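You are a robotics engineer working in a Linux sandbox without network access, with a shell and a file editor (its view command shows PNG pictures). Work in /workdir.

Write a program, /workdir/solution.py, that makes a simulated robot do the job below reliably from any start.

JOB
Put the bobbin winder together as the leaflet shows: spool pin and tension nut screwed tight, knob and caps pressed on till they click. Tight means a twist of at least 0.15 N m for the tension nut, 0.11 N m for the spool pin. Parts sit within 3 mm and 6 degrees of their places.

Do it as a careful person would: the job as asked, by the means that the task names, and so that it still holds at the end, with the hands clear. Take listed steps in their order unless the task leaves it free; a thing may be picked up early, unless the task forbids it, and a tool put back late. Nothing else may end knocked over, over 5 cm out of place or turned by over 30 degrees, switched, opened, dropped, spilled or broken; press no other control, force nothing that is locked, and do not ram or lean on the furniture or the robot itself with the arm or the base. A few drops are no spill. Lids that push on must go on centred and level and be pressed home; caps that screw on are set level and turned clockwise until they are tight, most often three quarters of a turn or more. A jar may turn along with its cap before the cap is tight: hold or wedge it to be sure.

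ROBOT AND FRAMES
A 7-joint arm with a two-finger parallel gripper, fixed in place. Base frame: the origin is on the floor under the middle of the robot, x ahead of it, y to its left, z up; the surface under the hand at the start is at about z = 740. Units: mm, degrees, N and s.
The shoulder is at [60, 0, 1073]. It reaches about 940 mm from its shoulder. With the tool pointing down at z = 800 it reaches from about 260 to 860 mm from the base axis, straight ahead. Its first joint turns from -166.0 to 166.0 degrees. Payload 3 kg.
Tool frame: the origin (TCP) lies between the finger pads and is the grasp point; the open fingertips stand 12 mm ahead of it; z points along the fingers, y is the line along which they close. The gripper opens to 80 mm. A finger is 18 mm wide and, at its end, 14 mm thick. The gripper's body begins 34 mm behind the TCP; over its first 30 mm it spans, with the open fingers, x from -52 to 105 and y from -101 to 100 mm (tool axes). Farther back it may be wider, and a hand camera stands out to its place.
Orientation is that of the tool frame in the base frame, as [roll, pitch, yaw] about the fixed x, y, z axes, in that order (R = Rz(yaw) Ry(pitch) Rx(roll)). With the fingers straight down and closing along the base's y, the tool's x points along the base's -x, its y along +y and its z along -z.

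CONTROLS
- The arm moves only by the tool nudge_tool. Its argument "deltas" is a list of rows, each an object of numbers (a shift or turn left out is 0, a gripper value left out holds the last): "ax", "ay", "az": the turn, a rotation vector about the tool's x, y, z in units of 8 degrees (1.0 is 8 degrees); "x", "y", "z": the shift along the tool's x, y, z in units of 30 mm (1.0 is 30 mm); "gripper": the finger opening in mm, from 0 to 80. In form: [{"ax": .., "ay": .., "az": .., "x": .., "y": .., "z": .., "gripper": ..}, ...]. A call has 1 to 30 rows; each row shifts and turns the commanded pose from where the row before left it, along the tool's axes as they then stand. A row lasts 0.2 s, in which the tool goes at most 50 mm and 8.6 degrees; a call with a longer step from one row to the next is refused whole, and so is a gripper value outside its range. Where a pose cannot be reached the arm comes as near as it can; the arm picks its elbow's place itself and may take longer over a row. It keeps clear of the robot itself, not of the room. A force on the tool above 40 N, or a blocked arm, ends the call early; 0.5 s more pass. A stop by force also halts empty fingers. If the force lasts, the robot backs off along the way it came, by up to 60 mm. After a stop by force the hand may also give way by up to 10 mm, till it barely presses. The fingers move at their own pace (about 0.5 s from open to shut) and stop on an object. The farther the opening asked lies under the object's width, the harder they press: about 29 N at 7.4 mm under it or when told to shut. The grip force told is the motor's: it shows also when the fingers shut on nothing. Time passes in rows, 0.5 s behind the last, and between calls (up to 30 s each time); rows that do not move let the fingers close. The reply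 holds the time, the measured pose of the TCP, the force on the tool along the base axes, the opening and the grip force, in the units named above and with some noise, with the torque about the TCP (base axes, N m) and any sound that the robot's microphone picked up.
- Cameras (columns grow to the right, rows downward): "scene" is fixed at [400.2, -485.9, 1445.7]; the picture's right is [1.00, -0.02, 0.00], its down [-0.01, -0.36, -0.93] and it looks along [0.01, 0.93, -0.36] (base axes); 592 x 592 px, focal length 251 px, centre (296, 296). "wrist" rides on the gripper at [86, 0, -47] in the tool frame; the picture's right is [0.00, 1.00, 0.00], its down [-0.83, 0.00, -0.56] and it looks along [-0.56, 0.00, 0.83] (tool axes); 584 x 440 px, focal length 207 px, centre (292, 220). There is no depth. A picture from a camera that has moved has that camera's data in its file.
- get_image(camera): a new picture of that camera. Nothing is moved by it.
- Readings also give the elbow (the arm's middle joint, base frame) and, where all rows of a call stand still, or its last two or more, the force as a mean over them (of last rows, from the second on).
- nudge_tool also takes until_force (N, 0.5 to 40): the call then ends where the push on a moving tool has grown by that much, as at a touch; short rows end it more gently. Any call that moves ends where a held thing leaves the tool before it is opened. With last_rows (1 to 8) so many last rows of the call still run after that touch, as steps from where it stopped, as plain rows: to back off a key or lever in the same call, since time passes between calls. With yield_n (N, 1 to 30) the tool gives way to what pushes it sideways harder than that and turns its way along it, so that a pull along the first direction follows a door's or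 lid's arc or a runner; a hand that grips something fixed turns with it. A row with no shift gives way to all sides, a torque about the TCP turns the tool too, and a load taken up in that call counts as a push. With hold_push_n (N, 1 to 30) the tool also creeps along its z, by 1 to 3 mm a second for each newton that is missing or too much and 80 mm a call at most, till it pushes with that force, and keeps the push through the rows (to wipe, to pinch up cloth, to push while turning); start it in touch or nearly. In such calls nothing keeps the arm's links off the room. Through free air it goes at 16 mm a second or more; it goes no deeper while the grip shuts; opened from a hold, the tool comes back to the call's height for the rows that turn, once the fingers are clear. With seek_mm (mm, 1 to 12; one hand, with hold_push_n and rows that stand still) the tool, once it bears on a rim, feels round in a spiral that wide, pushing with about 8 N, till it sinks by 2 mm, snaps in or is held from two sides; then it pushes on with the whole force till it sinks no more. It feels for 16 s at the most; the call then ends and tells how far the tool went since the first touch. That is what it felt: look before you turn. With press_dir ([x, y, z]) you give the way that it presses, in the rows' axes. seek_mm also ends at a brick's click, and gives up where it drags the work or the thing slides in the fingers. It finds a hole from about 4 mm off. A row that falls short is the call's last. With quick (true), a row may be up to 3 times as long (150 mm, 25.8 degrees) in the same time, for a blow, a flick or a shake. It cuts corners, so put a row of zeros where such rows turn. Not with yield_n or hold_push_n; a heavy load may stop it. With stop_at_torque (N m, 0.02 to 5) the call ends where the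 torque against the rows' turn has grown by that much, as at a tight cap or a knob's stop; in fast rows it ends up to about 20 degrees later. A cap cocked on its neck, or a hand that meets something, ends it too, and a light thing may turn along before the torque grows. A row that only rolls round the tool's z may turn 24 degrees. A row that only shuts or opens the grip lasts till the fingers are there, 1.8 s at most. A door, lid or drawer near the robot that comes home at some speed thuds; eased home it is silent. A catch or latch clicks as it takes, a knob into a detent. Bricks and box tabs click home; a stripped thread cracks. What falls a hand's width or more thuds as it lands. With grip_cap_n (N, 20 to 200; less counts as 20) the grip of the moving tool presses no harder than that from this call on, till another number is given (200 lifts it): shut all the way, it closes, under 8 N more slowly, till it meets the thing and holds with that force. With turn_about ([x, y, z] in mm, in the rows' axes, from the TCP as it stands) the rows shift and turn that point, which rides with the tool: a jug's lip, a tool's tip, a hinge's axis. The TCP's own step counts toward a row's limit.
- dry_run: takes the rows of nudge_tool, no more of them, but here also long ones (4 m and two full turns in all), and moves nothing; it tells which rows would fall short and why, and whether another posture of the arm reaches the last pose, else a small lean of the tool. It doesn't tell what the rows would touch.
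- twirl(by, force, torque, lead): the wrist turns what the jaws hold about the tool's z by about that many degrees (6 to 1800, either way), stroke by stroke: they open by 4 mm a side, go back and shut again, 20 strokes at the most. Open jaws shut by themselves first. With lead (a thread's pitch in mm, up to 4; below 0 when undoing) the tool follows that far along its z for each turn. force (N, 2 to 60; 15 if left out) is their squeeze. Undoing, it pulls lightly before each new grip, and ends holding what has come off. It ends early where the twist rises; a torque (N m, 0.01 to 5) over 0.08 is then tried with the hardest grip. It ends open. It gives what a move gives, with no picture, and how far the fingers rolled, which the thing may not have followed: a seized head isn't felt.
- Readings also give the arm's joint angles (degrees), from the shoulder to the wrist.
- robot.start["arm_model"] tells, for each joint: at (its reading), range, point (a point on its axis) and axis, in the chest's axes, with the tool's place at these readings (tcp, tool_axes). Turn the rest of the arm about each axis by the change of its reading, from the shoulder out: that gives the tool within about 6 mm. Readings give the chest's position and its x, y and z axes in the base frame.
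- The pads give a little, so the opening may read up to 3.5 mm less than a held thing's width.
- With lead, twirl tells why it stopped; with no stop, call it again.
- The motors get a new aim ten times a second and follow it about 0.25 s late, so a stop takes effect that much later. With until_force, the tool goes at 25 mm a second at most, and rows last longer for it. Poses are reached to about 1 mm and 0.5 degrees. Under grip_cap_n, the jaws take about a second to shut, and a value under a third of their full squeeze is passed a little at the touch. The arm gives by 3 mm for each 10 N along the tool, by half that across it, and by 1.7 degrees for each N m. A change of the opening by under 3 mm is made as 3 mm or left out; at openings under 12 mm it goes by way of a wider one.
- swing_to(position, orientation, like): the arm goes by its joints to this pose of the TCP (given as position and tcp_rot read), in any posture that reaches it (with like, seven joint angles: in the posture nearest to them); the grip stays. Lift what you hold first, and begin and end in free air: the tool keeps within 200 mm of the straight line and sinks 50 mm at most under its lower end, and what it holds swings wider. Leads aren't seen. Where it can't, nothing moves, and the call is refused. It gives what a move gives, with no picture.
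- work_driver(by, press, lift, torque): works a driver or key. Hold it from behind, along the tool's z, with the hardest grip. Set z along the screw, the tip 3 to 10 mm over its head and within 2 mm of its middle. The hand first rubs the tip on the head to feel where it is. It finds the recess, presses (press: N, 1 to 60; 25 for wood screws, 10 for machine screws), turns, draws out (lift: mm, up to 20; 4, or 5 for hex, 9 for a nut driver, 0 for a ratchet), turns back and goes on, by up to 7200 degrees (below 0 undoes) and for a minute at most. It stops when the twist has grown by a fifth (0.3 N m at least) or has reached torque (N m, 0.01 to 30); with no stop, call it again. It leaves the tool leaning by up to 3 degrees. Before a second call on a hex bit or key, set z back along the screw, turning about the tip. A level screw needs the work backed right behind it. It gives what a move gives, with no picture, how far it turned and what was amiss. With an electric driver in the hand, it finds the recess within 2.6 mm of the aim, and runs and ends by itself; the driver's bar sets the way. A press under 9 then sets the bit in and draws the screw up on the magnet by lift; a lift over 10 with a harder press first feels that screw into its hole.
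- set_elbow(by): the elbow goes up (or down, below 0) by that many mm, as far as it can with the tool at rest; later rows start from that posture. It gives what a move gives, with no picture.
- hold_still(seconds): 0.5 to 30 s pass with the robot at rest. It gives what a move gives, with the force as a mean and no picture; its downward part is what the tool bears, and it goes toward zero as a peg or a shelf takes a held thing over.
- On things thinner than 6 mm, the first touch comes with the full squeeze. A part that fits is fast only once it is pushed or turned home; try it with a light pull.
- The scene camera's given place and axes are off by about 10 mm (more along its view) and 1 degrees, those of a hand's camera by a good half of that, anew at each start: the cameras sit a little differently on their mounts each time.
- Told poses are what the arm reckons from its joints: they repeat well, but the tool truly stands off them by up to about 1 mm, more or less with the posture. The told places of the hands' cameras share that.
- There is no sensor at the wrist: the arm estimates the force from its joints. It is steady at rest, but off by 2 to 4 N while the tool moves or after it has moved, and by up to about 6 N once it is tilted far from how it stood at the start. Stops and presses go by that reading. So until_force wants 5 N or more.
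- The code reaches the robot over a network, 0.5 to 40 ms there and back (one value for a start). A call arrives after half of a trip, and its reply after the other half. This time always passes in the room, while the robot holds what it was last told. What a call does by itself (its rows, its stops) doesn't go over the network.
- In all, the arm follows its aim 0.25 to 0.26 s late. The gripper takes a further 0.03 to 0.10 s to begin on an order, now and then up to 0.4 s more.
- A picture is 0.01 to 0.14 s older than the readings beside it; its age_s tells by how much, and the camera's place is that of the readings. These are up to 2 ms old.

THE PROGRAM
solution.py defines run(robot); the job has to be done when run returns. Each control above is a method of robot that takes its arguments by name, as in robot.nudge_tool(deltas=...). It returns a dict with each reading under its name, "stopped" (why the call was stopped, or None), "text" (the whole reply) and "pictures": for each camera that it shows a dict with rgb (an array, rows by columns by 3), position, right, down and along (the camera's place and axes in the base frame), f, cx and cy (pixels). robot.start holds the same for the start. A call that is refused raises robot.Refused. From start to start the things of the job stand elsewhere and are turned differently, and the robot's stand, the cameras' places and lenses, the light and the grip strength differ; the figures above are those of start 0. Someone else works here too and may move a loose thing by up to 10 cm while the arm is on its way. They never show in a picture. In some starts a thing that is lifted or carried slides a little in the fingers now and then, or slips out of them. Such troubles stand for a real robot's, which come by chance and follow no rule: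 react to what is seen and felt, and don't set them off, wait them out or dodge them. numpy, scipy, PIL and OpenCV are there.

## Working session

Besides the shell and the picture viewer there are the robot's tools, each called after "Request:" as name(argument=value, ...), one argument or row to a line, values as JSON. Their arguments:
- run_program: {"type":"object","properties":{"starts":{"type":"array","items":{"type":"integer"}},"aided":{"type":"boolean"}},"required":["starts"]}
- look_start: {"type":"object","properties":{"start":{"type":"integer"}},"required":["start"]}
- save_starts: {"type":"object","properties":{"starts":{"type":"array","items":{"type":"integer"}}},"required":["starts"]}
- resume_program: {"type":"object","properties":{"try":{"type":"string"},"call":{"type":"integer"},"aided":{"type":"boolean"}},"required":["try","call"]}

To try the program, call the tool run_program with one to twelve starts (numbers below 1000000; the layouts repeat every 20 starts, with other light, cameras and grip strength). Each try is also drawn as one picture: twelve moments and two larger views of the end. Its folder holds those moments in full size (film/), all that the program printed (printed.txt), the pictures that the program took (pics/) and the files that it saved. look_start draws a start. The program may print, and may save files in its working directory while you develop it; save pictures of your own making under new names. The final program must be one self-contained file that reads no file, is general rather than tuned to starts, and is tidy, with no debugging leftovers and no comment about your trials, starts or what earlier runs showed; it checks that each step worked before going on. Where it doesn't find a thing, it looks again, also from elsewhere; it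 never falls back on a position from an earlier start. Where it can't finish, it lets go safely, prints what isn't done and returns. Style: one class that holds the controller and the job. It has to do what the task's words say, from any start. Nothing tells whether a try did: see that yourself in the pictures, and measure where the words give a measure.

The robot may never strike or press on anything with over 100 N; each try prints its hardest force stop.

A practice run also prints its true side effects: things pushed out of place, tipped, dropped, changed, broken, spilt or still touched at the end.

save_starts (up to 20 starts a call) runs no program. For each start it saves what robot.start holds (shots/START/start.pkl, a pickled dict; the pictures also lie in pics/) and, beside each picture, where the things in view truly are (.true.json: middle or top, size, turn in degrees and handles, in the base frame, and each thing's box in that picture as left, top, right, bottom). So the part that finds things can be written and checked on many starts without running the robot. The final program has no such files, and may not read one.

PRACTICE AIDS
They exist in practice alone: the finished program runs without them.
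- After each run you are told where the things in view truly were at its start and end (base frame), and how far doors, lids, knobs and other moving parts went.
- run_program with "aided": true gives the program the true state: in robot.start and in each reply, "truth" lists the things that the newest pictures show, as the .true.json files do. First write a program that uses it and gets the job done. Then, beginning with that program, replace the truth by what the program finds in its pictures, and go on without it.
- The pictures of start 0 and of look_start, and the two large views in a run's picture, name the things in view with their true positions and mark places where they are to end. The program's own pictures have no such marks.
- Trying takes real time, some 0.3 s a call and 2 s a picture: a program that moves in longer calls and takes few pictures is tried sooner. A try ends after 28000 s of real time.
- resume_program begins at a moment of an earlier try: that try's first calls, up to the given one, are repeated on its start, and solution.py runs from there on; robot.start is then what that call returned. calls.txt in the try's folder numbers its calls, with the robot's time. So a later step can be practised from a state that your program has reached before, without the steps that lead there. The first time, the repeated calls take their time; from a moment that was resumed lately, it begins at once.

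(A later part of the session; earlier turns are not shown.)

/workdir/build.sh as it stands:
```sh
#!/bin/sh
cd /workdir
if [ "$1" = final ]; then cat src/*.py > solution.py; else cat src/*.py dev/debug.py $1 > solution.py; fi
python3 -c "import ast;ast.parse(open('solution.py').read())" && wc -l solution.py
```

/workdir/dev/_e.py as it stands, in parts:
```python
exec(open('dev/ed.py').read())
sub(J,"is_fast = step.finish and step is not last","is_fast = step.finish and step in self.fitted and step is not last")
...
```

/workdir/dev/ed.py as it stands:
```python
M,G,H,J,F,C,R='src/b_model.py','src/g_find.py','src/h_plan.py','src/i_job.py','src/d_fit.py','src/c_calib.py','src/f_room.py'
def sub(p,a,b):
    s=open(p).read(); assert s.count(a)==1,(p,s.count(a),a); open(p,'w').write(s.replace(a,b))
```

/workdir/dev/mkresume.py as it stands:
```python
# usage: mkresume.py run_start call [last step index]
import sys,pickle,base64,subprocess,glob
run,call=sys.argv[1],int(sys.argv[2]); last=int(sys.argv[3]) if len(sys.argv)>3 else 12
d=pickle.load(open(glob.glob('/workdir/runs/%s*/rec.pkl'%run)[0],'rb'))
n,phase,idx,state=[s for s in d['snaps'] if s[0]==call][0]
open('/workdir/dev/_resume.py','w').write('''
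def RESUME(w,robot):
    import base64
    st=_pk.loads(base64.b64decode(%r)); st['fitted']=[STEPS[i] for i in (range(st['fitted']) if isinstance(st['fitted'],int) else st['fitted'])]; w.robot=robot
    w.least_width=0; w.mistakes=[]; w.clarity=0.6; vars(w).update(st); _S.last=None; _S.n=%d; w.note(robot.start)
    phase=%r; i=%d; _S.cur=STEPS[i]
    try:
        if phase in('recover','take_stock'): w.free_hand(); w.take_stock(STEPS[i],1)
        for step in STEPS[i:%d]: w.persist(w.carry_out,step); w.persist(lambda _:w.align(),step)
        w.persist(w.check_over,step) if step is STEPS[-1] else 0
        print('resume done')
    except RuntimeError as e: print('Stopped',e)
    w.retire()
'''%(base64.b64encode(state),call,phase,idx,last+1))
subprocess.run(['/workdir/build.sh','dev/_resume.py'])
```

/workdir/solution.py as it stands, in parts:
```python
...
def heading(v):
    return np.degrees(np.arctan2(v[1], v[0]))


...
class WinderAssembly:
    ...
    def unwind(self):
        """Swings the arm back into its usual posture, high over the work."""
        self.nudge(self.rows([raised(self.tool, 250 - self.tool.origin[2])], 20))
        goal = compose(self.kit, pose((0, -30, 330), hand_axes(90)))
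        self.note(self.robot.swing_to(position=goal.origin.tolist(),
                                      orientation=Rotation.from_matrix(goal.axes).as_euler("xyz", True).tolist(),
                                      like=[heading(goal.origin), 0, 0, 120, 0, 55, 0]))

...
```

Request:
resume_program(
  try="030_start214",
  call=194,
)

```text
start 214: the program ran to its end; ended at 530 s after 186 calls; force stops 0; side effects: none; picture: runs/031_start214/film.png
truly, at the start (base frame, mm): drive wheel middle [509.0, 304.0, 761.0], turned -45.0 degrees; winder spindle middle [382.0, 219.0, 768.0], turned -45.0 degrees; steel bobbin middle [410.0, 118.0, 745.0], turned 81.0 degrees; tension disc middle [361.0, 481.0, 760.0], turned -45.0 degrees; tension disc middle [400.0, 442.0, 760.0], turned -45.0 degrees; tension spring middle [215.0, 358.0, 755.0], turned -132.0 degrees; spool felt middle [442.0, 398.0, 760.0], turned -45.0 degrees; orange spool middle [214.0, 585.0, 770.0], turned -165.0 degrees; hub cap middle [231.0, 302.0, 751.0], turned -80.0 degrees; crank knob middle [428.0, 265.0, 764.0], turned 135.0 degrees; tension nut middle [310.0, 509.0, 755.0], turned -127.0 degrees; spool pin middle [258.0, 517.0, 756.0], turned -39.0 degrees; spool cap middle [185.0, 541.0, 755.0], turned 32.0 degrees; winder base middle [315.0, 378.0, 789.0], turned -45.0 degrees; work board middle [403.0, 467.0, 749.0], turned -45.0 degrees; winder leaflet middle [491.0, 554.0, 881.0], turned -45.0 degrees
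truly, at the end (base frame, mm): drive wheel middle [357.0, 336.0, 785.0], turned -46.0 degrees; winder spindle middle [317.0, 377.0, 792.0], turned -7.0 degrees; steel bobbin middle [317.0, 376.0, 803.0], turned 104.0 degrees; tension disc middle [268.0, 389.0, 794.0], turned 58.0 degrees; tension disc middle [269.0, 390.0, 797.0], turned 13.0 degrees; tension spring middle [215.0, 358.0, 755.0], turned -132.0 degrees; spool felt middle [442.0, 398.0, 760.0], turned -45.0 degrees; orange spool middle [214.0, 586.0, 770.0], turned -165.0 degrees; hub cap middle [357.0, 336.0, 804.0], turned -87.0 degrees; crank knob middle [380.0, 312.0, 801.0], turned 163.0 degrees; tension nut middle [310.0, 509.0, 755.0], turned -127.0 degrees; spool pin middle [259.0, 518.0, 756.0], turned 13.0 degrees; spool cap middle [185.0, 541.0, 755.0], turned 32.0 degrees; winder base middle [315.0, 378.0, 789.0], turned -45.0 degrees; work board middle [403.0, 467.0, 749.0], turned -45.0 degrees; winder leaflet middle [491.0, 554.0, 881.0], turned -45.0 degrees
resume done
```

```bash
cd /workdir; grep -n "settled\|set_e\|==\|unw\|swing" runs/031_start214/log.txt | sed -E 's/settled \[[^]]*\]//' | cut -c1-200 | head -48
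```

```text
1:== put_on bobbin #194 t276 real 321
2:    #197 t281 set_e {'by': 200}  [252.26 -44.4   59.47] F [-0.7, -0.1, 0.3] Tz 0.03 w 79.9  {'out of reach, approached as far as the arm can': 'row 1'}
7:     [ 252.1  -116.49   21.07] yaw 166 lean 0 q 33 17 -8 158 26 5 -122
14:     [ 2.89  0.51 79.46] yaw -171 lean 0 q 64 13 -7 146 5 21 -92
21:== put_on crank knob #237 t331 real 378
22:    #241 t338 set_e {'by': 200}  [159.99  70.92  89.87] F [-1.0, -0.2, 0.4] Tz -0.09 w 79.9  {'out of reach, approached as far as the arm can': 'row 1'}
27:     [160.06   0.02  50.93] yaw 140 lean 0 q 54 18 -15 145 16 19 -71
34:     [94.34  0.15 81.66] yaw 169 lean 0 q 58 12 -12 147 6 22 -85
41:== press crank knob #280 t385 real 473
43:     [ 94.52   0.38 117.48] yaw 170 lean 0 q 60 6 -15 148 3 27 -83
45:     [94.52  0.38 87.48] yaw 170 lean 0 q 58 11 -13 147 6 22 -86
47:== put_on tension disc #288 t399 real 506
53:     [-39.87 105.24  37.04] yaw 73 lean 0 q 80 34 -20 121 24 29 13
61:     [-39.72 -24.65  97.81] yaw 170 lean 0 q 71 8 -9 149 3 23 -65
69:== put_on tension disc #332 t461 real 632
74:     [ 15.11 105.17  37.06] yaw 101 lean 0 q 72 32 -18 124 22 27 -18
85:     [-40.22 -24.45  97.66] yaw 159 lean 0 q 72 8 -10 148 3 24 -55
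```

```bash
cd /workdir; python3 dev/mkresume.py 030_start214 237 5
```

```text
1888 solution.py
```

Request:
resume_program(
  try="030_start214",
  call=237,
)

```text
start 214: the program ran to its end; ended at 486 s after 106 calls; force stops 0; side effects: none; picture: runs/032_start214/film.png
truly, at the start (base frame, mm): drive wheel middle [509.0, 304.0, 761.0], turned -45.0 degrees; winder spindle middle [382.0, 219.0, 768.0], turned -45.0 degrees; steel bobbin middle [410.0, 118.0, 745.0], turned 81.0 degrees; tension disc middle [361.0, 481.0, 760.0], turned -45.0 degrees; tension disc middle [400.0, 442.0, 760.0], turned -45.0 degrees; tension spring middle [215.0, 358.0, 755.0], turned -132.0 degrees; spool felt middle [442.0, 398.0, 760.0], turned -45.0 degrees; orange spool middle [214.0, 585.0, 770.0], turned -165.0 degrees; hub cap middle [231.0, 302.0, 751.0], turned -80.0 degrees; crank knob middle [428.0, 265.0, 764.0], turned 135.0 degrees; tension nut middle [310.0, 509.0, 755.0], turned -127.0 degrees; spool pin middle [258.0, 517.0, 756.0], turned -39.0 degrees; spool cap middle [185.0, 541.0, 755.0], turned 32.0 degrees; winder base middle [315.0, 378.0, 789.0], turned -45.0 degrees; work board middle [403.0, 467.0, 749.0], turned -45.0 degrees; winder leaflet middle [491.0, 554.0, 881.0], turned -45.0 degrees
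truly, at the end (base frame, mm): drive wheel middle [357.0, 336.0, 785.0], turned -45.0 degrees; winder spindle middle [317.0, 376.0, 792.0], turned -6.0 degrees; steel bobbin middle [317.0, 376.0, 803.0], turned -70.0 degrees; tension disc middle [269.0, 388.0, 794.0], turned 59.0 degrees; tension disc middle [400.0, 442.0, 760.0], turned -45.0 degrees; tension spring middle [215.0, 358.0, 755.0], turned -132.0 degrees; spool felt middle [442.0, 398.0, 760.0], turned -45.0 degrees; orange spool middle [214.0, 585.0, 770.0], turned -165.0 degrees; hub cap middle [357.0, 336.0, 804.0], turned -87.0 degrees; crank knob middle [381.0, 312.0, 801.0], turned 155.0 degrees; tension nut middle [310.0, 509.0, 755.0], turned -127.0 degrees; spool pin middle [259.0, 518.0, 756.0], turned 13.0 degrees; spool cap middle [185.0, 541.0, 755.0], turned 32.0 degrees; winder base middle [315.0, 378.0, 789.0], turned -45.0 degrees; work board middle [403.0, 467.0, 749.0], turned -45.0 degrees; winder leaflet middle [491.0, 554.0, 881.0], turned -45.0 degrees
resume done
```

```bash
cd /workdir; grep -n "settled\|set_e\|==\|unw\|swing" runs/032_start214/log.txt | sed -E 's/settled \[[^]]*\]//' | cut -c1-260 | head -48
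```

```text
1:== put_on crank knob #237 t335 real 72
2:  unwind [159.63  70.85  67.87] yaw 90 lean 0 [148.0, -55.7, -112.1, 126.4, -70.5, 54.2, 36.1]
3:    #243 t347 swing {'position': [293.1817690409647, 357.34473765745975, 1078.425556543349], 'orientation': [-180.0, 0.0, -134.9621496722611], 'like': [np.float64(50.63299887004545), 0, 0, 120, 0, 55, 0]}  [ -0.17 -29.95 330.17] F [0.9, -0.2, 0.1] Tz 0.11 w 
4:  unwound [52.7, -21.4, 4.0, 140.1, 1.3, 61.1, 10.9]
9:     [160.29   0.1   50.94] yaw 142 lean 0 q 31 18 4 145 -4 17 -59
16:     [94.23  0.12 82.41] yaw 169 lean 0 q 30 12 13 147 -7 21 -75
23:== press crank knob #287 t402 real 164
25:     [ 94.69   0.91 117.5 ] yaw 170 lean 0 q 30 6 13 148 -3 26 -78
27:     [94.69  0.91 87.5 ] yaw 170 lean 0 q 30 11 13 147 -5 22 -77
29:== put_on tension disc #297 t418 real 189
35:     [-39.93 104.99  37.1 ] yaw 75 lean 0 q 58 31 0 122 0 26 28
43:     [-39.67 -24.44  97.63] yaw 170 lean 0 q 40 9 21 148 -8 23 -58
```

```bash
cd /workdir; python3 - <<'E'
exec(open('dev/ed.py').read())
sub(J,"like=[heading(goal.origin), 0,","like=[float(heading(goal.origin)), 0,")
E
./build.sh final; awk 'length>120' solution.py | wc -l; grep -n "#" solution.py | cut -c1-170; rm -rf old/src_033; cp -r src old/src_033; cp solution.py old/final_033.py; md5sum solution.py
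```

```text
1788 solution.py
0
11:# ---------------------------------------------------------------------------- geometry
125:# ---------------------------------------------------------------------------- the kit
126:# Kit frame: origin on the board under the middle of the winder's base plate,
127:# x along the plate (to the right when facing the leaflet), y toward the leaflet, z up.
164:# The parts, the most distinctive first. rests: the tilts at which one lies still on a flat top. The pads take it
165:# between the heights of band, where it is girth wide; from above, with the TCP at the height grip.
166:# bore: the radius of the hole by which it is told from others, or its bottom from its top.
236:# ---------------------------------------------------------------------------- the hand
270:# ---------------------------------------------------------------------------- cameras
395:# ---------------------------------------------------------------------------- fitting outlines to pictures
535:# ---------------------------------------------------------------------------- room for the hand
583:# ---------------------------------------------------------------------------- finding parts
900:# ---------------------------------------------------------------------------- ways to hold a part
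964:# A hold is (cost, tool pose, the part's pose once it is gripped, the part's width across the open pads).
1067:# ---------------------------------------------------------------------------- the controller and the job
1070:ARM_GIVE = 0.3  # mm per N along the tool
1074:FOREARM_LEAN_BY_WRIST = vec(0.102, 0.115, -62.5)  # per mm from the base, per mm of height, and an offset
1088:        self.kit = pose((0, 0, 0))  # the kit frame in the robot's frame; all other poses are in the kit frame
1090:        self.crank = 0.0  # the wheel's turn on the plate
1091:        self.loose, self.fitted = [], []  # sightings of parts; steps whose parts are on their posts
1092:        self.mistakes = []  # sightings that a closer look has shown to be false
1094:        self.least_width = 0.0  # under this opening, the held part is gone
1095:        self.clarity = 1.0  # the support that a true fit of the plate has with this camera
1101:    # ---- moving
1249:    # ---- what stands where
1285:    # ---- looking
1404:    # ---- fetching a part and putting it on its post
1488:                    del views[0]  # the part may have moved between the pictures
1650:    # ---- making a part fast
1719:        if wrap(yaw_of(self.tool) - yaw_of(way[1])) > 1:  # the torque is told only roughly: half the turn is the least
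1725:    # ---- the job
c3b547e865f8c89ee30daf8b2fa25b7e  solution.py
```

Request:
run_program(
  starts=[334,1007,2513,4102,7776,9019,12345,20250,31823,50006,77709,99998],
)

```text
start 334: the program ran to its end; ended at 1456 s after 802 calls; force stops 0; side effects: none; picture: runs/033_start334/film.png
truly, at the start (base frame, mm): drive wheel middle [509.0, 304.0, 761.0], turned -45.0 degrees; winder spindle middle [382.0, 219.0, 768.0], turned -45.0 degrees; steel bobbin middle [410.0, 118.0, 745.0], turned 81.0 degrees; tension disc middle [361.0, 481.0, 760.0], turned -45.0 degrees; tension disc middle [400.0, 442.0, 760.0], turned -45.0 degrees; tension spring middle [215.0, 358.0, 755.0], turned -132.0 degrees; spool felt middle [442.0, 398.0, 760.0], turned -45.0 degrees; orange spool middle [214.0, 585.0, 770.0], turned -165.0 degrees; hub cap middle [231.0, 302.0, 751.0], turned -80.0 degrees; crank knob middle [428.0, 265.0, 764.0], turned 135.0 degrees; tension nut middle [310.0, 509.0, 755.0], turned -127.0 degrees; spool pin middle [258.0, 517.0, 756.0], turned -39.0 degrees; spool cap middle [185.0, 541.0, 755.0], turned 32.0 degrees; winder base middle [315.0, 378.0, 789.0], turned -45.0 degrees; work board middle [403.0, 467.0, 749.0], turned -45.0 degrees; winder leaflet middle [491.0, 554.0, 881.0], turned -45.0 degrees
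truly, at the end (base frame, mm): drive wheel middle [358.0, 337.0, 785.0], turned -45.0 degrees; winder spindle middle [317.0, 377.0, 792.0], turned 6.0 degrees; steel bobbin middle [317.0, 377.0, 803.0], turned 115.0 degrees; tension disc middle [269.0, 388.0, 797.0], turned 47.0 degrees; spool felt middle [271.0, 448.0, 787.0], turned 28.0 degrees; orange spool middle [270.0, 448.0, 812.0], turned 43.0 degrees; hub cap middle [358.0, 336.0, 804.0], turned -84.0 degrees; crank knob middle [382.0, 313.0, 801.0], turned 167.0 degrees; tension nut middle [268.0, 388.0, 821.0], turned -66.0 degrees; spool cap middle [271.0, 448.0, 842.0], turned 43.0 degrees; winder base middle [315.0, 378.0, 789.0], turned -44.0 degrees; work board middle [404.0, 468.0, 749.0], turned -45.0 degrees; winder leaflet middle [491.0, 555.0, 881.0], turned -45.0 degrees; yellow bobbin middle [11.0, 623.0, 745.0], turned 135.0 degrees; green bobbin middle [-34.0, 578.0, 745.0], turned 135.0 degrees
spool: the spool is not where it was
The bobbin winder is assembled.

start 1007: the program ran to its end; ended at 1583 s after 868 calls; force stops 1, the hardest at 41 N; side effects: none; picture: runs/033_start1007/film.png
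truly, at the start (base frame, mm): drive wheel middle [474.0, 410.0, 761.0], turned -45.0 degrees; winder spindle middle [346.0, 325.0, 768.0], turned -45.0 degrees; steel bobbin middle [378.0, 209.0, 745.0], turned 168.0 degrees; tension disc middle [325.0, 587.0, 760.0], turned -45.0 degrees; tension disc middle [364.0, 548.0, 760.0], turned -45.0 degrees; tension spring middle [255.0, 673.0, 755.0], turned 38.0 degrees; spool felt middle [407.0, 504.0, 760.0], turned -45.0 degrees; orange spool middle [107.0, 487.0, 762.0], turned 115.0 degrees; hub cap middle [203.0, 418.0, 755.0], turned 103.0 degrees; crank knob middle [197.0, 602.0, 757.0], turned -147.0 degrees; tension nut middle [128.0, 545.0, 755.0], turned 156.0 degrees; spool pin middle [263.0, 633.0, 756.0], turned 139.0 degrees; spool cap middle [226.0, 371.0, 747.0], turned -126.0 degrees; winder base middle [279.0, 484.0, 789.0], turned -45.0 degrees; work board middle [368.0, 573.0, 749.0], turned -45.0 degrees; winder leaflet middle [455.0, 660.0, 881.0], turned -45.0 degrees
truly, at the end (base frame, mm): drive wheel middle [322.0, 444.0, 785.0], turned -44.0 degrees; winder spindle middle [282.0, 484.0, 792.0], turned 28.0 degrees; steel bobbin middle [282.0, 484.0, 803.0], turned -11.0 degrees; tension disc middle [233.0, 497.0, 797.0], turned 50.0 degrees; tension spring middle [234.0, 496.0, 806.0], turned 112.0 degrees; spool felt middle [237.0, 557.0, 787.0], turned 38.0 degrees; orange spool middle [237.0, 556.0, 812.0], turned 84.0 degrees; hub cap middle [322.0, 444.0, 804.0], turned -179.0 degrees; crank knob middle [347.0, 420.0, 801.0], turned -47.0 degrees; tension nut middle [234.0, 496.0, 821.0], turned 165.0 degrees; spool cap middle [237.0, 556.0, 842.0], turned -58.0 degrees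; winder base middle [280.0, 486.0, 789.0], turned -45.0 degrees; work board middle [369.0, 574.0, 749.0], turned -45.0 degrees; winder leaflet middle [456.0, 662.0, 881.0], turned -45.0 degrees; yellow bobbin middle [-25.0, 729.0, 745.0], turned 135.0 degrees
spool cap: the arm fell short of its aim (out of reach)
The bobbin winder is assembled.

start 2513: the program ran to its end; ended at 1494 s after 824 calls; force stops 1, the hardest at 42 N; side effects: none; picture: runs/033_start2513/film.png
truly, at the start (base frame, mm): drive wheel middle [509.0, 304.0, 761.0], turned -45.0 degrees; winder spindle middle [353.0, 218.0, 768.0], turned 132.0 degrees; steel bobbin middle [279.0, 238.0, 745.0], turned -142.0 degrees; tension disc middle [361.0, 481.0, 760.0], turned -45.0 degrees; tension disc middle [400.0, 442.0, 760.0], turned -45.0 degrees; tension spring middle [270.0, 584.0, 755.0], turned -166.0 degrees; spool felt middle [442.0, 398.0, 760.0], turned -45.0 degrees; orange spool middle [127.0, 452.0, 770.0], turned -1.0 degrees; hub cap middle [494.0, 185.0, 747.0], turned -52.0 degrees; crank knob middle [313.0, 266.0, 757.0], turned 6.0 degrees; tension nut middle [190.0, 480.0, 755.0], turned -1.0 degrees; spool pin middle [294.0, 526.0, 756.0], turned 53.0 degrees; spool cap middle [255.0, 281.0, 753.0], turned -9.0 degrees; winder base middle [315.0, 378.0, 789.0], turned -45.0 degrees; green bobbin middle [-34.0, 578.0, 745.0], turned 135.0 degrees; yellow bobbin middle [11.0, 623.0, 745.0], turned 135.0 degrees
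truly, at the end (base frame, mm): drive wheel middle [357.0, 339.0, 785.0], turned -44.0 degrees; winder spindle middle [316.0, 379.0, 792.0], turned 173.0 degrees; steel bobbin middle [316.0, 379.0, 803.0], turned -57.0 degrees; tension disc middle [268.0, 391.0, 797.0], turned 50.0 degrees; spool felt middle [270.0, 451.0, 787.0], turned -8.0 degrees; orange spool middle [271.0, 451.0, 812.0], turned -7.0 degrees; hub cap middle [357.0, 339.0, 804.0], turned -86.0 degrees; crank knob middle [381.0, 315.0, 801.0], turned -42.0 degrees; tension nut middle [267.0, 391.0, 821.0], turned 87.0 degrees; spool cap middle [270.0, 451.0, 842.0], turned 85.0 degrees; winder base middle [313.0, 381.0, 789.0], turned -44.0 degrees; work board middle [402.0, 470.0, 749.0], turned -45.0 degrees; winder leaflet middle [489.0, 557.0, 881.0], turned -45.0 degrees; yellow bobbin middle [11.0, 623.0, 745.0], turned 135.0 degrees
The bobbin winder is assembled.

start 4102: the program ran to its end; ended at 1622 s after 875 calls; force stops 2, the hardest at 41 N; side effects: none; picture: runs/033_start4102/film.png
truly, at the start (base frame, mm): drive wheel middle [509.0, 445.0, 761.0], turned -45.0 degrees; winder spindle middle [382.0, 361.0, 768.0], turned -45.0 degrees; steel bobbin middle [412.0, 288.0, 753.0], turned -37.0 degrees; tension disc middle [361.0, 622.0, 760.0], turned -45.0 degrees; tension disc middle [400.0, 583.0, 760.0], turned -45.0 degrees; tension spring middle [237.0, 634.0, 755.0], turned 125.0 degrees; spool felt middle [442.0, 540.0, 760.0], turned -45.0 degrees; orange spool middle [229.0, 772.0, 770.0], turned -82.0 degrees; hub cap middle [460.0, 361.0, 755.0], turned 135.0 degrees; crank knob middle [428.0, 407.0, 764.0], turned 135.0 degrees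; tension nut middle [213.0, 663.0, 755.0], turned 117.0 degrees; spool pin middle [206.0, 495.0, 755.0], turned -121.0 degrees; spool cap middle [285.0, 390.0, 752.0], turned -49.0 degrees; winder base middle [315.0, 520.0, 789.0], turned -45.0 degrees
truly, at the end (base frame, mm): drive wheel middle [357.0, 479.0, 785.0], turned -45.0 degrees; winder spindle middle [317.0, 519.0, 792.0], turned -30.0 degrees; steel bobbin middle [316.0, 519.0, 803.0], turned 150.0 degrees; tension disc middle [269.0, 531.0, 794.0], turned 56.0 degrees; tension disc middle [268.0, 532.0, 797.0], turned 12.0 degrees; tension spring middle [268.0, 532.0, 806.0], turned 81.0 degrees; spool felt middle [272.0, 591.0, 787.0], turned 38.0 degrees; orange spool middle [272.0, 591.0, 812.0], turned 10.0 degrees; hub cap middle [357.0, 479.0, 804.0], turned 117.0 degrees; crank knob middle [381.0, 455.0, 801.0], turned 162.0 degrees; tension nut middle [268.0, 531.0, 821.0], turned 94.0 degrees; spool cap middle [272.0, 591.0, 842.0], turned 23.0 degrees; winder base middle [314.0, 521.0, 789.0], turned -45.0 degrees; work board middle [403.0, 609.0, 749.0], turned -45.0 degrees; winder leaflet middle [491.0, 696.0, 881.0], turned -45.0 degrees; yellow bobbin middle [11.0, 764.0, 745.0], turned 135.0 degrees
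hub cap: the arm fell short of its aim (out of reach)
spool cap: the arm fell short of its aim (out of reach)
The bobbin winder is assembled.

start 7776: the program ran to its end; ended at 1479 s after 803 calls; force stops 1, the hardest at 40 N; side effects: none; picture: runs/033_start7776/film.png
truly, at the start (base frame, mm): drive wheel middle [525.0, -145.0, 761.0], turned -90.0 degrees; winder spindle middle [355.0, 64.0, 768.0], turned -141.0 degrees; steel bobbin middle [340.0, -154.0, 753.0], turned -112.0 degrees; tension disc middle [545.0, 85.0, 760.0], turned -90.0 degrees; tension disc middle [545.0, 30.0, 760.0], turned -90.0 degrees; tension spring middle [566.0, 138.0, 755.0], turned 134.0 degrees; spool felt middle [544.0, -31.0, 760.0], turned -90.0 degrees; orange spool middle [526.0, 309.0, 762.0], turned 106.0 degrees; hub cap middle [328.0, -90.0, 752.0], turned 25.0 degrees; crank knob middle [440.0, -115.0, 764.0], turned 90.0 degrees; tension nut middle [351.0, 3.0, 755.0], turned -171.0 degrees; spool pin middle [468.0, 181.0, 756.0], turned -31.0 degrees; spool cap middle [416.0, 275.0, 755.0], turned 154.0 degrees; yellow bobbin middle [398.0, 433.0, 745.0], turned 90.0 degrees; thread wax middle [461.0, 433.0, 750.0], turned 90.0 degrees; green spool middle [524.0, 433.0, 762.0], turned 90.0 degrees
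truly, at the end (base frame, mm): drive wheel middle [439.0, -14.0, 785.0], turned -89.0 degrees; winder spindle middle [439.0, 43.0, 792.0], turned -34.0 degrees; steel bobbin middle [439.0, 43.0, 803.0], turned -70.0 degrees; tension disc middle [413.0, 85.0, 797.0], turned 3.0 degrees; tension spring middle [414.0, 86.0, 806.0], turned 172.0 degrees; spool felt middle [458.0, 126.0, 787.0], turned -2.0 degrees; orange spool middle [459.0, 126.0, 812.0], turned 63.0 degrees; hub cap middle [440.0, -15.0, 804.0], turned 6.0 degrees; crank knob middle [440.0, -48.0, 801.0], turned 124.0 degrees; tension nut middle [414.0, 85.0, 821.0], turned -132.0 degrees; spool cap middle [458.0, 126.0, 842.0], turned 137.0 degrees; winder base middle [439.0, 45.0, 789.0], turned -89.0 degrees; work board middle [565.0, 45.0, 749.0], turned -90.0 degrees; winder leaflet middle [689.0, 45.0, 881.0], turned -90.0 degrees; yellow bobbin middle [398.0, 433.0, 745.0], turned 90.0 degrees; green bobbin middle [335.0, 433.0, 745.0], turned 90.0 degrees
The bobbin winder is assembled.

start 9019: the program ran to its end; ended at 1511 s after 842 calls; force stops 0; side effects: none; picture: runs/033_start9019/film.png
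truly, at the start (base frame, mm): drive wheel middle [686.0, 339.0, 761.0], turned -45.0 degrees; winder spindle middle [551.0, 231.0, 768.0], turned -44.0 degrees; steel bobbin middle [599.0, 151.0, 745.0], turned 80.0 degrees; tension disc middle [537.0, 516.0, 760.0], turned -45.0 degrees; tension disc middle [576.0, 477.0, 760.0], turned -45.0 degrees; tension spring middle [490.0, 525.0, 755.0], turned -63.0 degrees; spool felt middle [619.0, 434.0, 760.0], turned -45.0 degrees; orange spool middle [436.0, 295.0, 762.0], turned 165.0 degrees; hub cap middle [636.0, 255.0, 755.0], turned 135.0 degrees; crank knob middle [605.0, 301.0, 764.0], turned 135.0 degrees; spool pin middle [340.0, 488.0, 756.0], turned 36.0 degrees; winder base middle [491.0, 414.0, 789.0], turned -45.0 degrees; folded green t-shirt middle [816.0, 138.0, 771.0], turned -44.0 degrees; folded grey t-shirt middle [821.0, 148.0, 750.0], turned -46.0 degrees
truly, at the end (base frame, mm): drive wheel middle [533.0, 372.0, 785.0], turned -44.0 degrees; winder spindle middle [493.0, 412.0, 792.0], turned 38.0 degrees; steel bobbin middle [492.0, 411.0, 803.0], turned -92.0 degrees; tension disc middle [444.0, 423.0, 797.0], turned 39.0 degrees; tension spring middle [445.0, 423.0, 806.0], turned -41.0 degrees; spool felt middle [447.0, 483.0, 787.0], turned 15.0 degrees; orange spool middle [448.0, 483.0, 812.0], turned -174.0 degrees; hub cap middle [534.0, 372.0, 804.0], turned 93.0 degrees; crank knob middle [558.0, 348.0, 801.0], turned 166.0 degrees; tension nut middle [444.0, 423.0, 821.0], turned 139.0 degrees; spool cap middle [447.0, 484.0, 842.0], turned -150.0 degrees; winder base middle [491.0, 414.0, 789.0], turned -44.0 degrees; work board middle [581.0, 502.0, 749.0], turned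 -45.0 degrees; winder leaflet middle [668.0, 589.0, 881.0], turned -45.0 degrees; yellow bobbin middle [187.0, 658.0, 745.0], turned 135.0 degrees
tension spring: the tension spring is not where it was
spool pin: the spool pin has slipped in the fingers
The bobbin winder is assembled.

start 12345: the program ran to its end; ended at 1424 s after 788 calls; force stops 1, the hardest at 40 N; side effects: none; picture: runs/033_start12345/film.png
truly, at the start (base frame, mm): drive wheel middle [615.0, 410.0, 761.0], turned -45.0 degrees; winder spindle middle [401.0, 384.0, 768.0], turned 71.0 degrees; steel bobbin middle [482.0, 289.0, 753.0], turned 30.0 degrees; tension disc middle [467.0, 587.0, 760.0], turned -45.0 degrees; tension disc middle [506.0, 548.0, 760.0], turned -45.0 degrees; spool felt middle [548.0, 504.0, 760.0], turned -45.0 degrees; orange spool middle [299.0, 629.0, 770.0], turned 39.0 degrees; hub cap middle [437.0, 322.0, 755.0], turned -41.0 degrees; crank knob middle [285.0, 575.0, 757.0], turned 16.0 degrees; tension nut middle [234.0, 545.0, 755.0], turned 168.0 degrees; spool pin middle [361.0, 658.0, 786.0], turned 135.0 degrees; spool cap middle [317.0, 713.0, 755.0], turned -45.0 degrees; green bobbin middle [72.0, 684.0, 745.0], turned 135.0 degrees; blue bobbin middle [28.0, 728.0, 745.0], turned 135.0 degrees; yellow bobbin middle [117.0, 729.0, 745.0], turned 135.0 degrees; brass thimble middle [73.0, 773.0, 751.0], turned 135.0 degrees
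truly, at the end (base frame, mm): drive wheel middle [462.0, 443.0, 785.0], turned -44.0 degrees; winder spindle middle [422.0, 483.0, 792.0], turned -26.0 degrees; steel bobbin middle [421.0, 483.0, 803.0], turned 105.0 degrees; tension disc middle [374.0, 495.0, 797.0], turned 47.0 degrees; tension spring middle [373.0, 495.0, 806.0], turned -5.0 degrees; spool felt middle [377.0, 556.0, 787.0], turned 16.0 degrees; orange spool middle [377.0, 555.0, 812.0], turned 35.0 degrees; hub cap middle [462.0, 443.0, 804.0], turned -46.0 degrees; crank knob middle [487.0, 419.0, 801.0], turned -47.0 degrees; tension nut middle [374.0, 495.0, 821.0], turned 152.0 degrees; spool cap middle [377.0, 555.0, 842.0], turned -108.0 degrees; winder base middle [420.0, 485.0, 789.0], turned -45.0 degrees; work board middle [509.0, 573.0, 749.0], turned -45.0 degrees; winder leaflet middle [597.0, 660.0, 881.0], turned -45.0 degrees; yellow bobbin middle [117.0, 729.0, 745.0], turned 135.0 degrees
drive wheel: the drive wheel is not where it was
The bobbin winder is assembled.

start 20250: the program ran to its end; ended at 1406 s after 761 calls; force stops 0; side effects: none; picture: runs/033_start20250/film.png
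truly, at the start (base frame, mm): drive wheel middle [544.0, 339.0, 761.0], turned -45.0 degrees; winder spindle middle [417.0, 255.0, 768.0], turned -45.0 degrees; steel bobbin middle [385.0, 202.0, 745.0], turned -17.0 degrees; tension disc middle [396.0, 516.0, 760.0], turned -45.0 degrees; tension disc middle [435.0, 477.0, 760.0], turned -45.0 degrees; tension spring middle [350.0, 562.0, 755.0], turned -45.0 degrees; spool felt middle [477.0, 434.0, 760.0], turned -45.0 degrees; orange spool middle [119.0, 499.0, 770.0], turned 98.0 degrees; hub cap middle [318.0, 277.0, 747.0], turned 108.0 degrees; crank knob middle [463.0, 301.0, 764.0], turned 135.0 degrees; tension nut middle [241.0, 402.0, 755.0], turned -63.0 degrees; spool pin middle [192.0, 504.0, 756.0], turned -140.0 degrees; spool cap middle [172.0, 579.0, 755.0], turned -94.0 degrees; winder base middle [350.0, 414.0, 789.0], turned -45.0 degrees; work board middle [438.0, 502.0, 749.0], turned -45.0 degrees; winder leaflet middle [526.0, 590.0, 881.0], turned -45.0 degrees
truly, at the end (base frame, mm): drive wheel middle [393.0, 372.0, 785.0], turned -43.0 degrees; winder spindle middle [351.0, 412.0, 792.0], turned -174.0 degrees; steel bobbin middle [352.0, 412.0, 803.0], turned 87.0 degrees; tension disc middle [304.0, 423.0, 797.0], turned 39.0 degrees; spool felt middle [306.0, 484.0, 787.0], turned 43.0 degrees; orange spool middle [307.0, 483.0, 812.0], turned 84.0 degrees; hub cap middle [393.0, 372.0, 804.0], turned 159.0 degrees; crank knob middle [418.0, 349.0, 801.0], turned 167.0 degrees; tension nut middle [304.0, 423.0, 821.0], turned -19.0 degrees; spool cap middle [306.0, 484.0, 842.0], turned -101.0 degrees; winder base middle [350.0, 414.0, 789.0], turned -44.0 degrees; work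 board middle [439.0, 502.0, 749.0], turned -45.0 degrees; winder leaflet middle [526.0, 590.0, 881.0], turned -45.0 degrees; yellow bobbin middle [46.0, 658.0, 745.0], turned 135.0 degrees
The bobbin winder is assembled.

start 31823: the program ran to its end; ended at 1444 s after 789 calls; force stops 0; side effects: none; picture: runs/033_start31823/film.png
truly, at the start (base frame, mm): drive wheel middle [509.0, 375.0, 761.0], turned -45.0 degrees; winder spindle middle [346.0, 295.0, 768.0], turned 95.0 degrees; steel bobbin middle [209.0, 385.0, 745.0], turned -31.0 degrees; tension disc middle [361.0, 552.0, 760.0], turned -45.0 degrees; tension disc middle [400.0, 513.0, 760.0], turned -45.0 degrees; spool felt middle [442.0, 469.0, 760.0], turned -45.0 degrees; orange spool middle [151.0, 584.0, 770.0], turned -34.0 degrees; hub cap middle [409.0, 193.0, 751.0], turned 75.0 degrees; crank knob middle [428.0, 336.0, 764.0], turned 135.0 degrees; tension nut middle [289.0, 644.0, 755.0], turned -139.0 degrees; spool pin middle [154.0, 521.0, 756.0], turned -172.0 degrees; spool cap middle [57.0, 555.0, 747.0], turned -46.0 degrees; folded green t-shirt middle [640.0, 173.0, 771.0], turned -44.0 degrees; folded grey t-shirt middle [644.0, 183.0, 750.0], turned -46.0 degrees; winder base middle [315.0, 449.0, 789.0], turned -45.0 degrees
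truly, at the end (base frame, mm): drive wheel middle [358.0, 406.0, 785.0], turned -46.0 degrees; winder spindle middle [317.0, 447.0, 792.0], turned 161.0 degrees; steel bobbin middle [317.0, 446.0, 803.0], turned 76.0 degrees; tension disc middle [269.0, 458.0, 794.0], turned 56.0 degrees; tension disc middle [269.0, 459.0, 797.0], turned 46.0 degrees; spool felt middle [272.0, 519.0, 787.0], turned -13.0 degrees; orange spool middle [272.0, 519.0, 812.0], turned -53.0 degrees; hub cap middle [358.0, 406.0, 804.0], turned 126.0 degrees; crank knob middle [381.0, 382.0, 801.0], turned 164.0 degrees; tension nut middle [269.0, 459.0, 821.0], turned -94.0 degrees; spool cap middle [272.0, 519.0, 842.0], turned -79.0 degrees; winder base middle [315.0, 448.0, 789.0], turned -45.0 degrees; work board middle [404.0, 537.0, 749.0], turned -45.0 degrees; winder leaflet middle [491.0, 625.0, 881.0], turned -45.0 degrees; yellow bobbin middle [11.0, 694.0, 745.0], turned 135.0 degrees; green bobbin middle [-34.0, 649.0, 745.0], turned 135.0 degrees
drive wheel: the drive wheel has slipped in the fingers
The bobbin winder is assembled.

start 50006: the program ran to its end; ended at 1513 s after 808 calls; force stops 0; side effects: none; picture: runs/033_start50006/film.png
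truly, at the start (base frame, mm): drive wheel middle [438.0, 375.0, 761.0], turned -45.0 degrees; winder spindle middle [290.0, 279.0, 768.0], turned -99.0 degrees; steel bobbin middle [207.0, 318.0, 745.0], turned 16.0 degrees; tension disc middle [290.0, 552.0, 760.0], turned -45.0 degrees; tension disc middle [329.0, 513.0, 760.0], turned -45.0 degrees; tension spring middle [216.0, 619.0, 755.0], turned -36.0 degrees; spool felt middle [371.0, 469.0, 760.0], turned -45.0 degrees; orange spool middle [180.0, 667.0, 770.0], turned 57.0 degrees; hub cap middle [389.0, 290.0, 755.0], turned 135.0 degrees; crank knob middle [188.0, 385.0, 757.0], turned -140.0 degrees; tension nut middle [118.0, 459.0, 755.0], turned 52.0 degrees; spool pin middle [70.0, 494.0, 756.0], turned -138.0 degrees; spool cap middle [127.0, 651.0, 755.0], turned 104.0 degrees; winder base middle [244.0, 449.0, 789.0], turned -45.0 degrees; winder leaflet middle [420.0, 625.0, 881.0], turned -45.0 degrees; work board middle [332.0, 537.0, 749.0], turned -45.0 degrees
truly, at the end (base frame, mm): drive wheel middle [287.0, 407.0, 785.0], turned -44.0 degrees; winder spindle middle [247.0, 448.0, 792.0], turned -50.0 degrees; steel bobbin middle [246.0, 448.0, 803.0], turned 134.0 degrees; tension disc middle [199.0, 460.0, 797.0], turned 49.0 degrees; spool felt middle [203.0, 521.0, 787.0], turned 47.0 degrees; orange spool middle [203.0, 520.0, 812.0], turned 121.0 degrees; hub cap middle [287.0, 407.0, 804.0], turned -103.0 degrees; crank knob middle [311.0, 384.0, 801.0], turned -26.0 degrees; tension nut middle [199.0, 460.0, 821.0], turned 117.0 degrees; spool cap middle [202.0, 520.0, 842.0], turned 135.0 degrees; winder base middle [245.0, 450.0, 789.0], turned -45.0 degrees; work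 board middle [333.0, 538.0, 749.0], turned -45.0 degrees; winder leaflet middle [420.0, 625.0, 881.0], turned -45.0 degrees; yellow bobbin middle [-60.0, 694.0, 745.0], turned 135.0 degrees; green bobbin middle [-105.0, 649.0, 745.0], turned 135.0 degrees
The bobbin winder is assembled.

start 77709: the program ran to its end; ended at 1493 s after 817 calls; force stops 0; side effects: none; picture: runs/033_start77709/film.png
truly, at the start (base frame, mm): drive wheel middle [651.0, 304.0, 761.0], turned -45.0 degrees; winder spindle middle [466.0, 248.0, 768.0], turned 64.0 degrees; steel bobbin middle [565.0, 119.0, 745.0], turned -7.0 degrees; tension disc middle [502.0, 481.0, 760.0], turned -45.0 degrees; tension disc middle [541.0, 442.0, 760.0], turned -45.0 degrees; tension spring middle [334.0, 445.0, 755.0], turned 126.0 degrees; spool felt middle [585.0, 399.0, 760.0], turned -45.0 degrees; orange spool middle [356.0, 594.0, 770.0], turned -131.0 degrees; hub cap middle [601.0, 219.0, 755.0], turned 135.0 degrees; crank knob middle [492.0, 214.0, 757.0], turned -109.0 degrees; tension nut middle [357.0, 528.0, 755.0], turned 75.0 degrees; spool pin middle [449.0, 505.0, 756.0], turned 145.0 degrees; winder base middle [456.0, 378.0, 789.0], turned -45.0 degrees
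truly, at the end (base frame, mm): drive wheel middle [498.0, 336.0, 785.0], turned -45.0 degrees; winder spindle middle [456.0, 375.0, 792.0], turned -58.0 degrees; steel bobbin middle [456.0, 375.0, 803.0], turned -170.0 degrees; tension disc middle [408.0, 386.0, 797.0], turned 48.0 degrees; tension spring middle [408.0, 386.0, 806.0], turned -110.0 degrees; spool felt middle [409.0, 447.0, 787.0], turned 29.0 degrees; orange spool middle [410.0, 446.0, 812.0], turned -107.0 degrees; hub cap middle [498.0, 336.0, 804.0], turned -112.0 degrees; crank knob middle [522.0, 312.0, 801.0], turned -29.0 degrees; tension nut middle [408.0, 386.0, 821.0], turned 97.0 degrees; spool cap middle [410.0, 447.0, 842.0], turned -72.0 degrees; winder base middle [454.0, 377.0, 789.0], turned -43.0 degrees; work board middle [545.0, 467.0, 749.0], turned -45.0 degrees; winder leaflet middle [632.0, 554.0, 881.0], turned -45.0 degrees; yellow bobbin middle [152.0, 623.0, 745.0], turned 135.0 degrees
crank knob: the crank knob has slipped in the fingers
The bobbin winder is assembled.

start 99998: the program ran to its end; ended at 1517 s after 855 calls; force stops 0; side effects: none; picture: runs/033_start99998/film.png
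truly, at the start (base frame, mm): drive wheel middle [580.0, 375.0, 761.0], turned -45.0 degrees; winder spindle middle [453.0, 290.0, 768.0], turned -45.0 degrees; steel bobbin middle [324.0, 337.0, 745.0], turned 64.0 degrees; tension disc middle [431.0, 552.0, 760.0], turned -45.0 degrees; tension disc middle [470.0, 513.0, 760.0], turned -45.0 degrees; tension spring middle [243.0, 546.0, 755.0], turned 18.0 degrees; spool felt middle [513.0, 469.0, 760.0], turned -45.0 degrees; orange spool middle [156.0, 469.0, 755.0], turned 130.0 degrees; hub cap middle [395.0, 277.0, 751.0], turned -149.0 degrees; crank knob middle [318.0, 400.0, 757.0], turned -99.0 degrees; tension nut middle [276.0, 566.0, 755.0], turned 135.0 degrees; spool pin middle [325.0, 622.0, 786.0], turned 135.0 degrees; spool cap middle [252.0, 670.0, 753.0], turned -31.0 degrees; winder base middle [385.0, 449.0, 789.0], turned -45.0 degrees; work board middle [474.0, 537.0, 749.0], turned -45.0 degrees; winder leaflet middle [561.0, 625.0, 881.0], turned -45.0 degrees
truly, at the end (base frame, mm): drive wheel middle [429.0, 407.0, 785.0], turned -44.0 degrees; winder spindle middle [388.0, 448.0, 792.0], turned 14.0 degrees; steel bobbin middle [388.0, 447.0, 803.0], turned 169.0 degrees; tension disc middle [340.0, 459.0, 797.0], turned 16.0 degrees; tension spring middle [340.0, 460.0, 806.0], turned -63.0 degrees; spool felt middle [343.0, 520.0, 787.0], turned 27.0 degrees; orange spool middle [344.0, 519.0, 812.0], turned -86.0 degrees; hub cap middle [429.0, 407.0, 804.0], turned -80.0 degrees; crank knob middle [453.0, 383.0, 801.0], turned 2.0 degrees; tension nut middle [340.0, 459.0, 821.0], turned 124.0 degrees; spool cap middle [343.0, 520.0, 842.0], turned -56.0 degrees; winder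 base middle [386.0, 449.0, 789.0], turned -45.0 degrees; work board middle [475.0, 537.0, 749.0], turned -45.0 degrees; winder leaflet middle [562.0, 625.0, 881.0], turned -45.0 degrees; yellow bobbin middle [81.0, 694.0, 745.0], turned 135.0 degrees
spool pin: the spool pin has not come tight
The bobbin winder is assembled.
```

```bash
cd /workdir; ls runs/033_start4102; cat runs/033_start4102/printed.txt; grep -n -i "stop\|force" runs/033_start4102/calls.txt | head
```

```text
calls.txt
film
film.png
pics
printed.txt
solution.py
hub cap: the arm fell short of its aim (out of reach)
spool cap: the arm fell short of its aim (out of reach)
The bobbin winder is assembled.
```

View /workdir/runs/033_start4102/film.png

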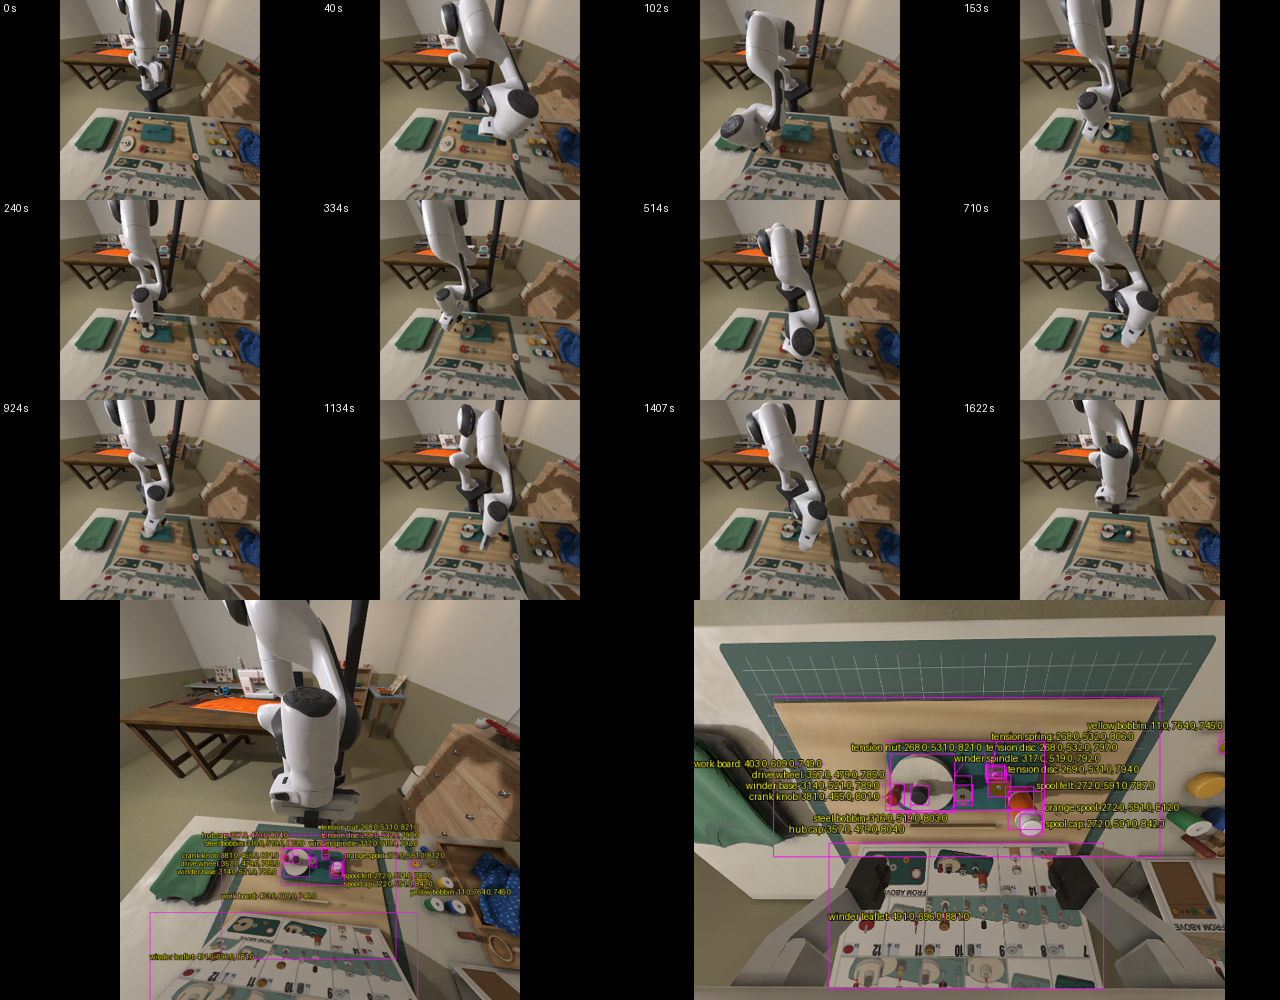

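```bash
cd /workdir; for f in runs/030_start21[2-9]/log.txt runs/030_start22*/log.txt; do awk '/== press/{p=1; printf "\n%s %s: ",substr(FILENAME,15,3),$3; next} /^==/{p=0} p && /#[0-9]+ t[0-9]+ nudge +\[/{ match($0,/\[[^]]*\]/); s=substr($0,RSTART+1,RLENGTH-2); n=split(s,a," "); match($0,/F \[[^]]*\]/); f=substr($0,RSTART+3,RLENGTH-4); split(f,b,", "); printf "%s z%.1f F%.0f%s%s | ",$1,a[3],b[3],($0~/snap/?" SNAP":""),($0~/limit/?" STOP":"") } p && /until_force/{ match($0,/\[[^]]*\]/); s=substr($0,RSTART+1,RLENGTH-2); split(s,a," "); printf "from %.1f | ",a[3]}' $f; done
```

```text
212 hub: from 81.3 | #131 z76.4 F21 | #133 z75.6 F36 SNAP | #134 z75.7 F22 | 
212 crank: from 86.7 | #271 z80.9 F17 SNAP | 
212 spool: from 118.7 | #709 z113.3 F17 SNAP | 
213 hub: from 81.2 | #146 z76.6 F21 | #148 z75.5 F33 SNAP | #149 z75.6 F17 | 
213 crank: from 87.4 | #321 z81.1 F16 SNAP | 
213 spool: from 118.7 | #884 z114.1 F23 | #885 z114.3 F14 | #886 z113.1 F35 SNAP | #887 z113.2 F22 | 
214 hub: from 81.7 | #151 z75.7 F21 SNAP | 
214 crank: from 87.6 | #283 z80.9 F18 SNAP | 
215 hub: from 79.7 | #211 z75.0 F17 SNAP | 
215 crank: from 86.5 | #393 z81.1 F18 | #395 z80.2 F22 SNAP | 
215 spool: from 117.9 | #848 z112.4 F16 SNAP | 
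216 hub: from 81.2 | #152 z75.5 F24 SNAP | 
216 crank: from 87.3 | #293 z80.8 F19 SNAP | 
216 spool: from 118.0 | #732 z113.0 F20 SNAP | 
217 hub: from 81.6 | #158 z75.8 F21 SNAP | 
217 crank: from 88.4 | #346 z82.0 F15 | #348 z80.9 F22 SNAP | 
217 spool: from 119.4 | #792 z113.1 F18 SNAP | 
218 hub: from 80.3 | #130 z74.9 F15 SNAP | 
218 crank: from 86.2 | #355 z81.1 F15 | #357 z80.0 F20 SNAP | 
218 spool: from 117.8 | #757 z113.3 F17 | #759 z112.2 F28 SNAP | #760 z112.3 F15 | 
219 hub: from 82.0 | #140 z76.3 F18 | #142 z75.3 F25 SNAP | #143 z75.4 F13 | 
219 crank: from 87.1 | #277 z81.3 F14 | #279 z80.7 F20 SNAP | 
219 spool: from 118.6 | #789 z113.9 F18 | #791 z112.9 F26 SNAP | #792 z113.0 F15 | 
221 hub: from 81.0 | #142 z75.2 F18 SNAP | 
221 crank: from 87.2 | #339 z80.6 F15 SNAP | 
221 spool: from 118.4 | #909 z112.8 F18 SNAP | 
224 hub: from 81.8 | #131 z76.7 F22 | #133 z75.9 F34 SNAP | #134 z76.0 F20 | 
224 crank: from 87.2 | #262 z81.3 F18 SNAP | 
224 spool: from 118.7 | #707 z113.2 F17 SNAP | 
228 hub: from 80.9 | #138 z75.5 F18 SNAP | 
228 crank: from 87.7 | #273 z81.9 F12 | #275 z80.5 F22 SNAP | 
228 spool: from 118.6 | #721 z114.0 F13 | #723 z113.0 F24 SNAP | #724 z113.1 F14 | 
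```

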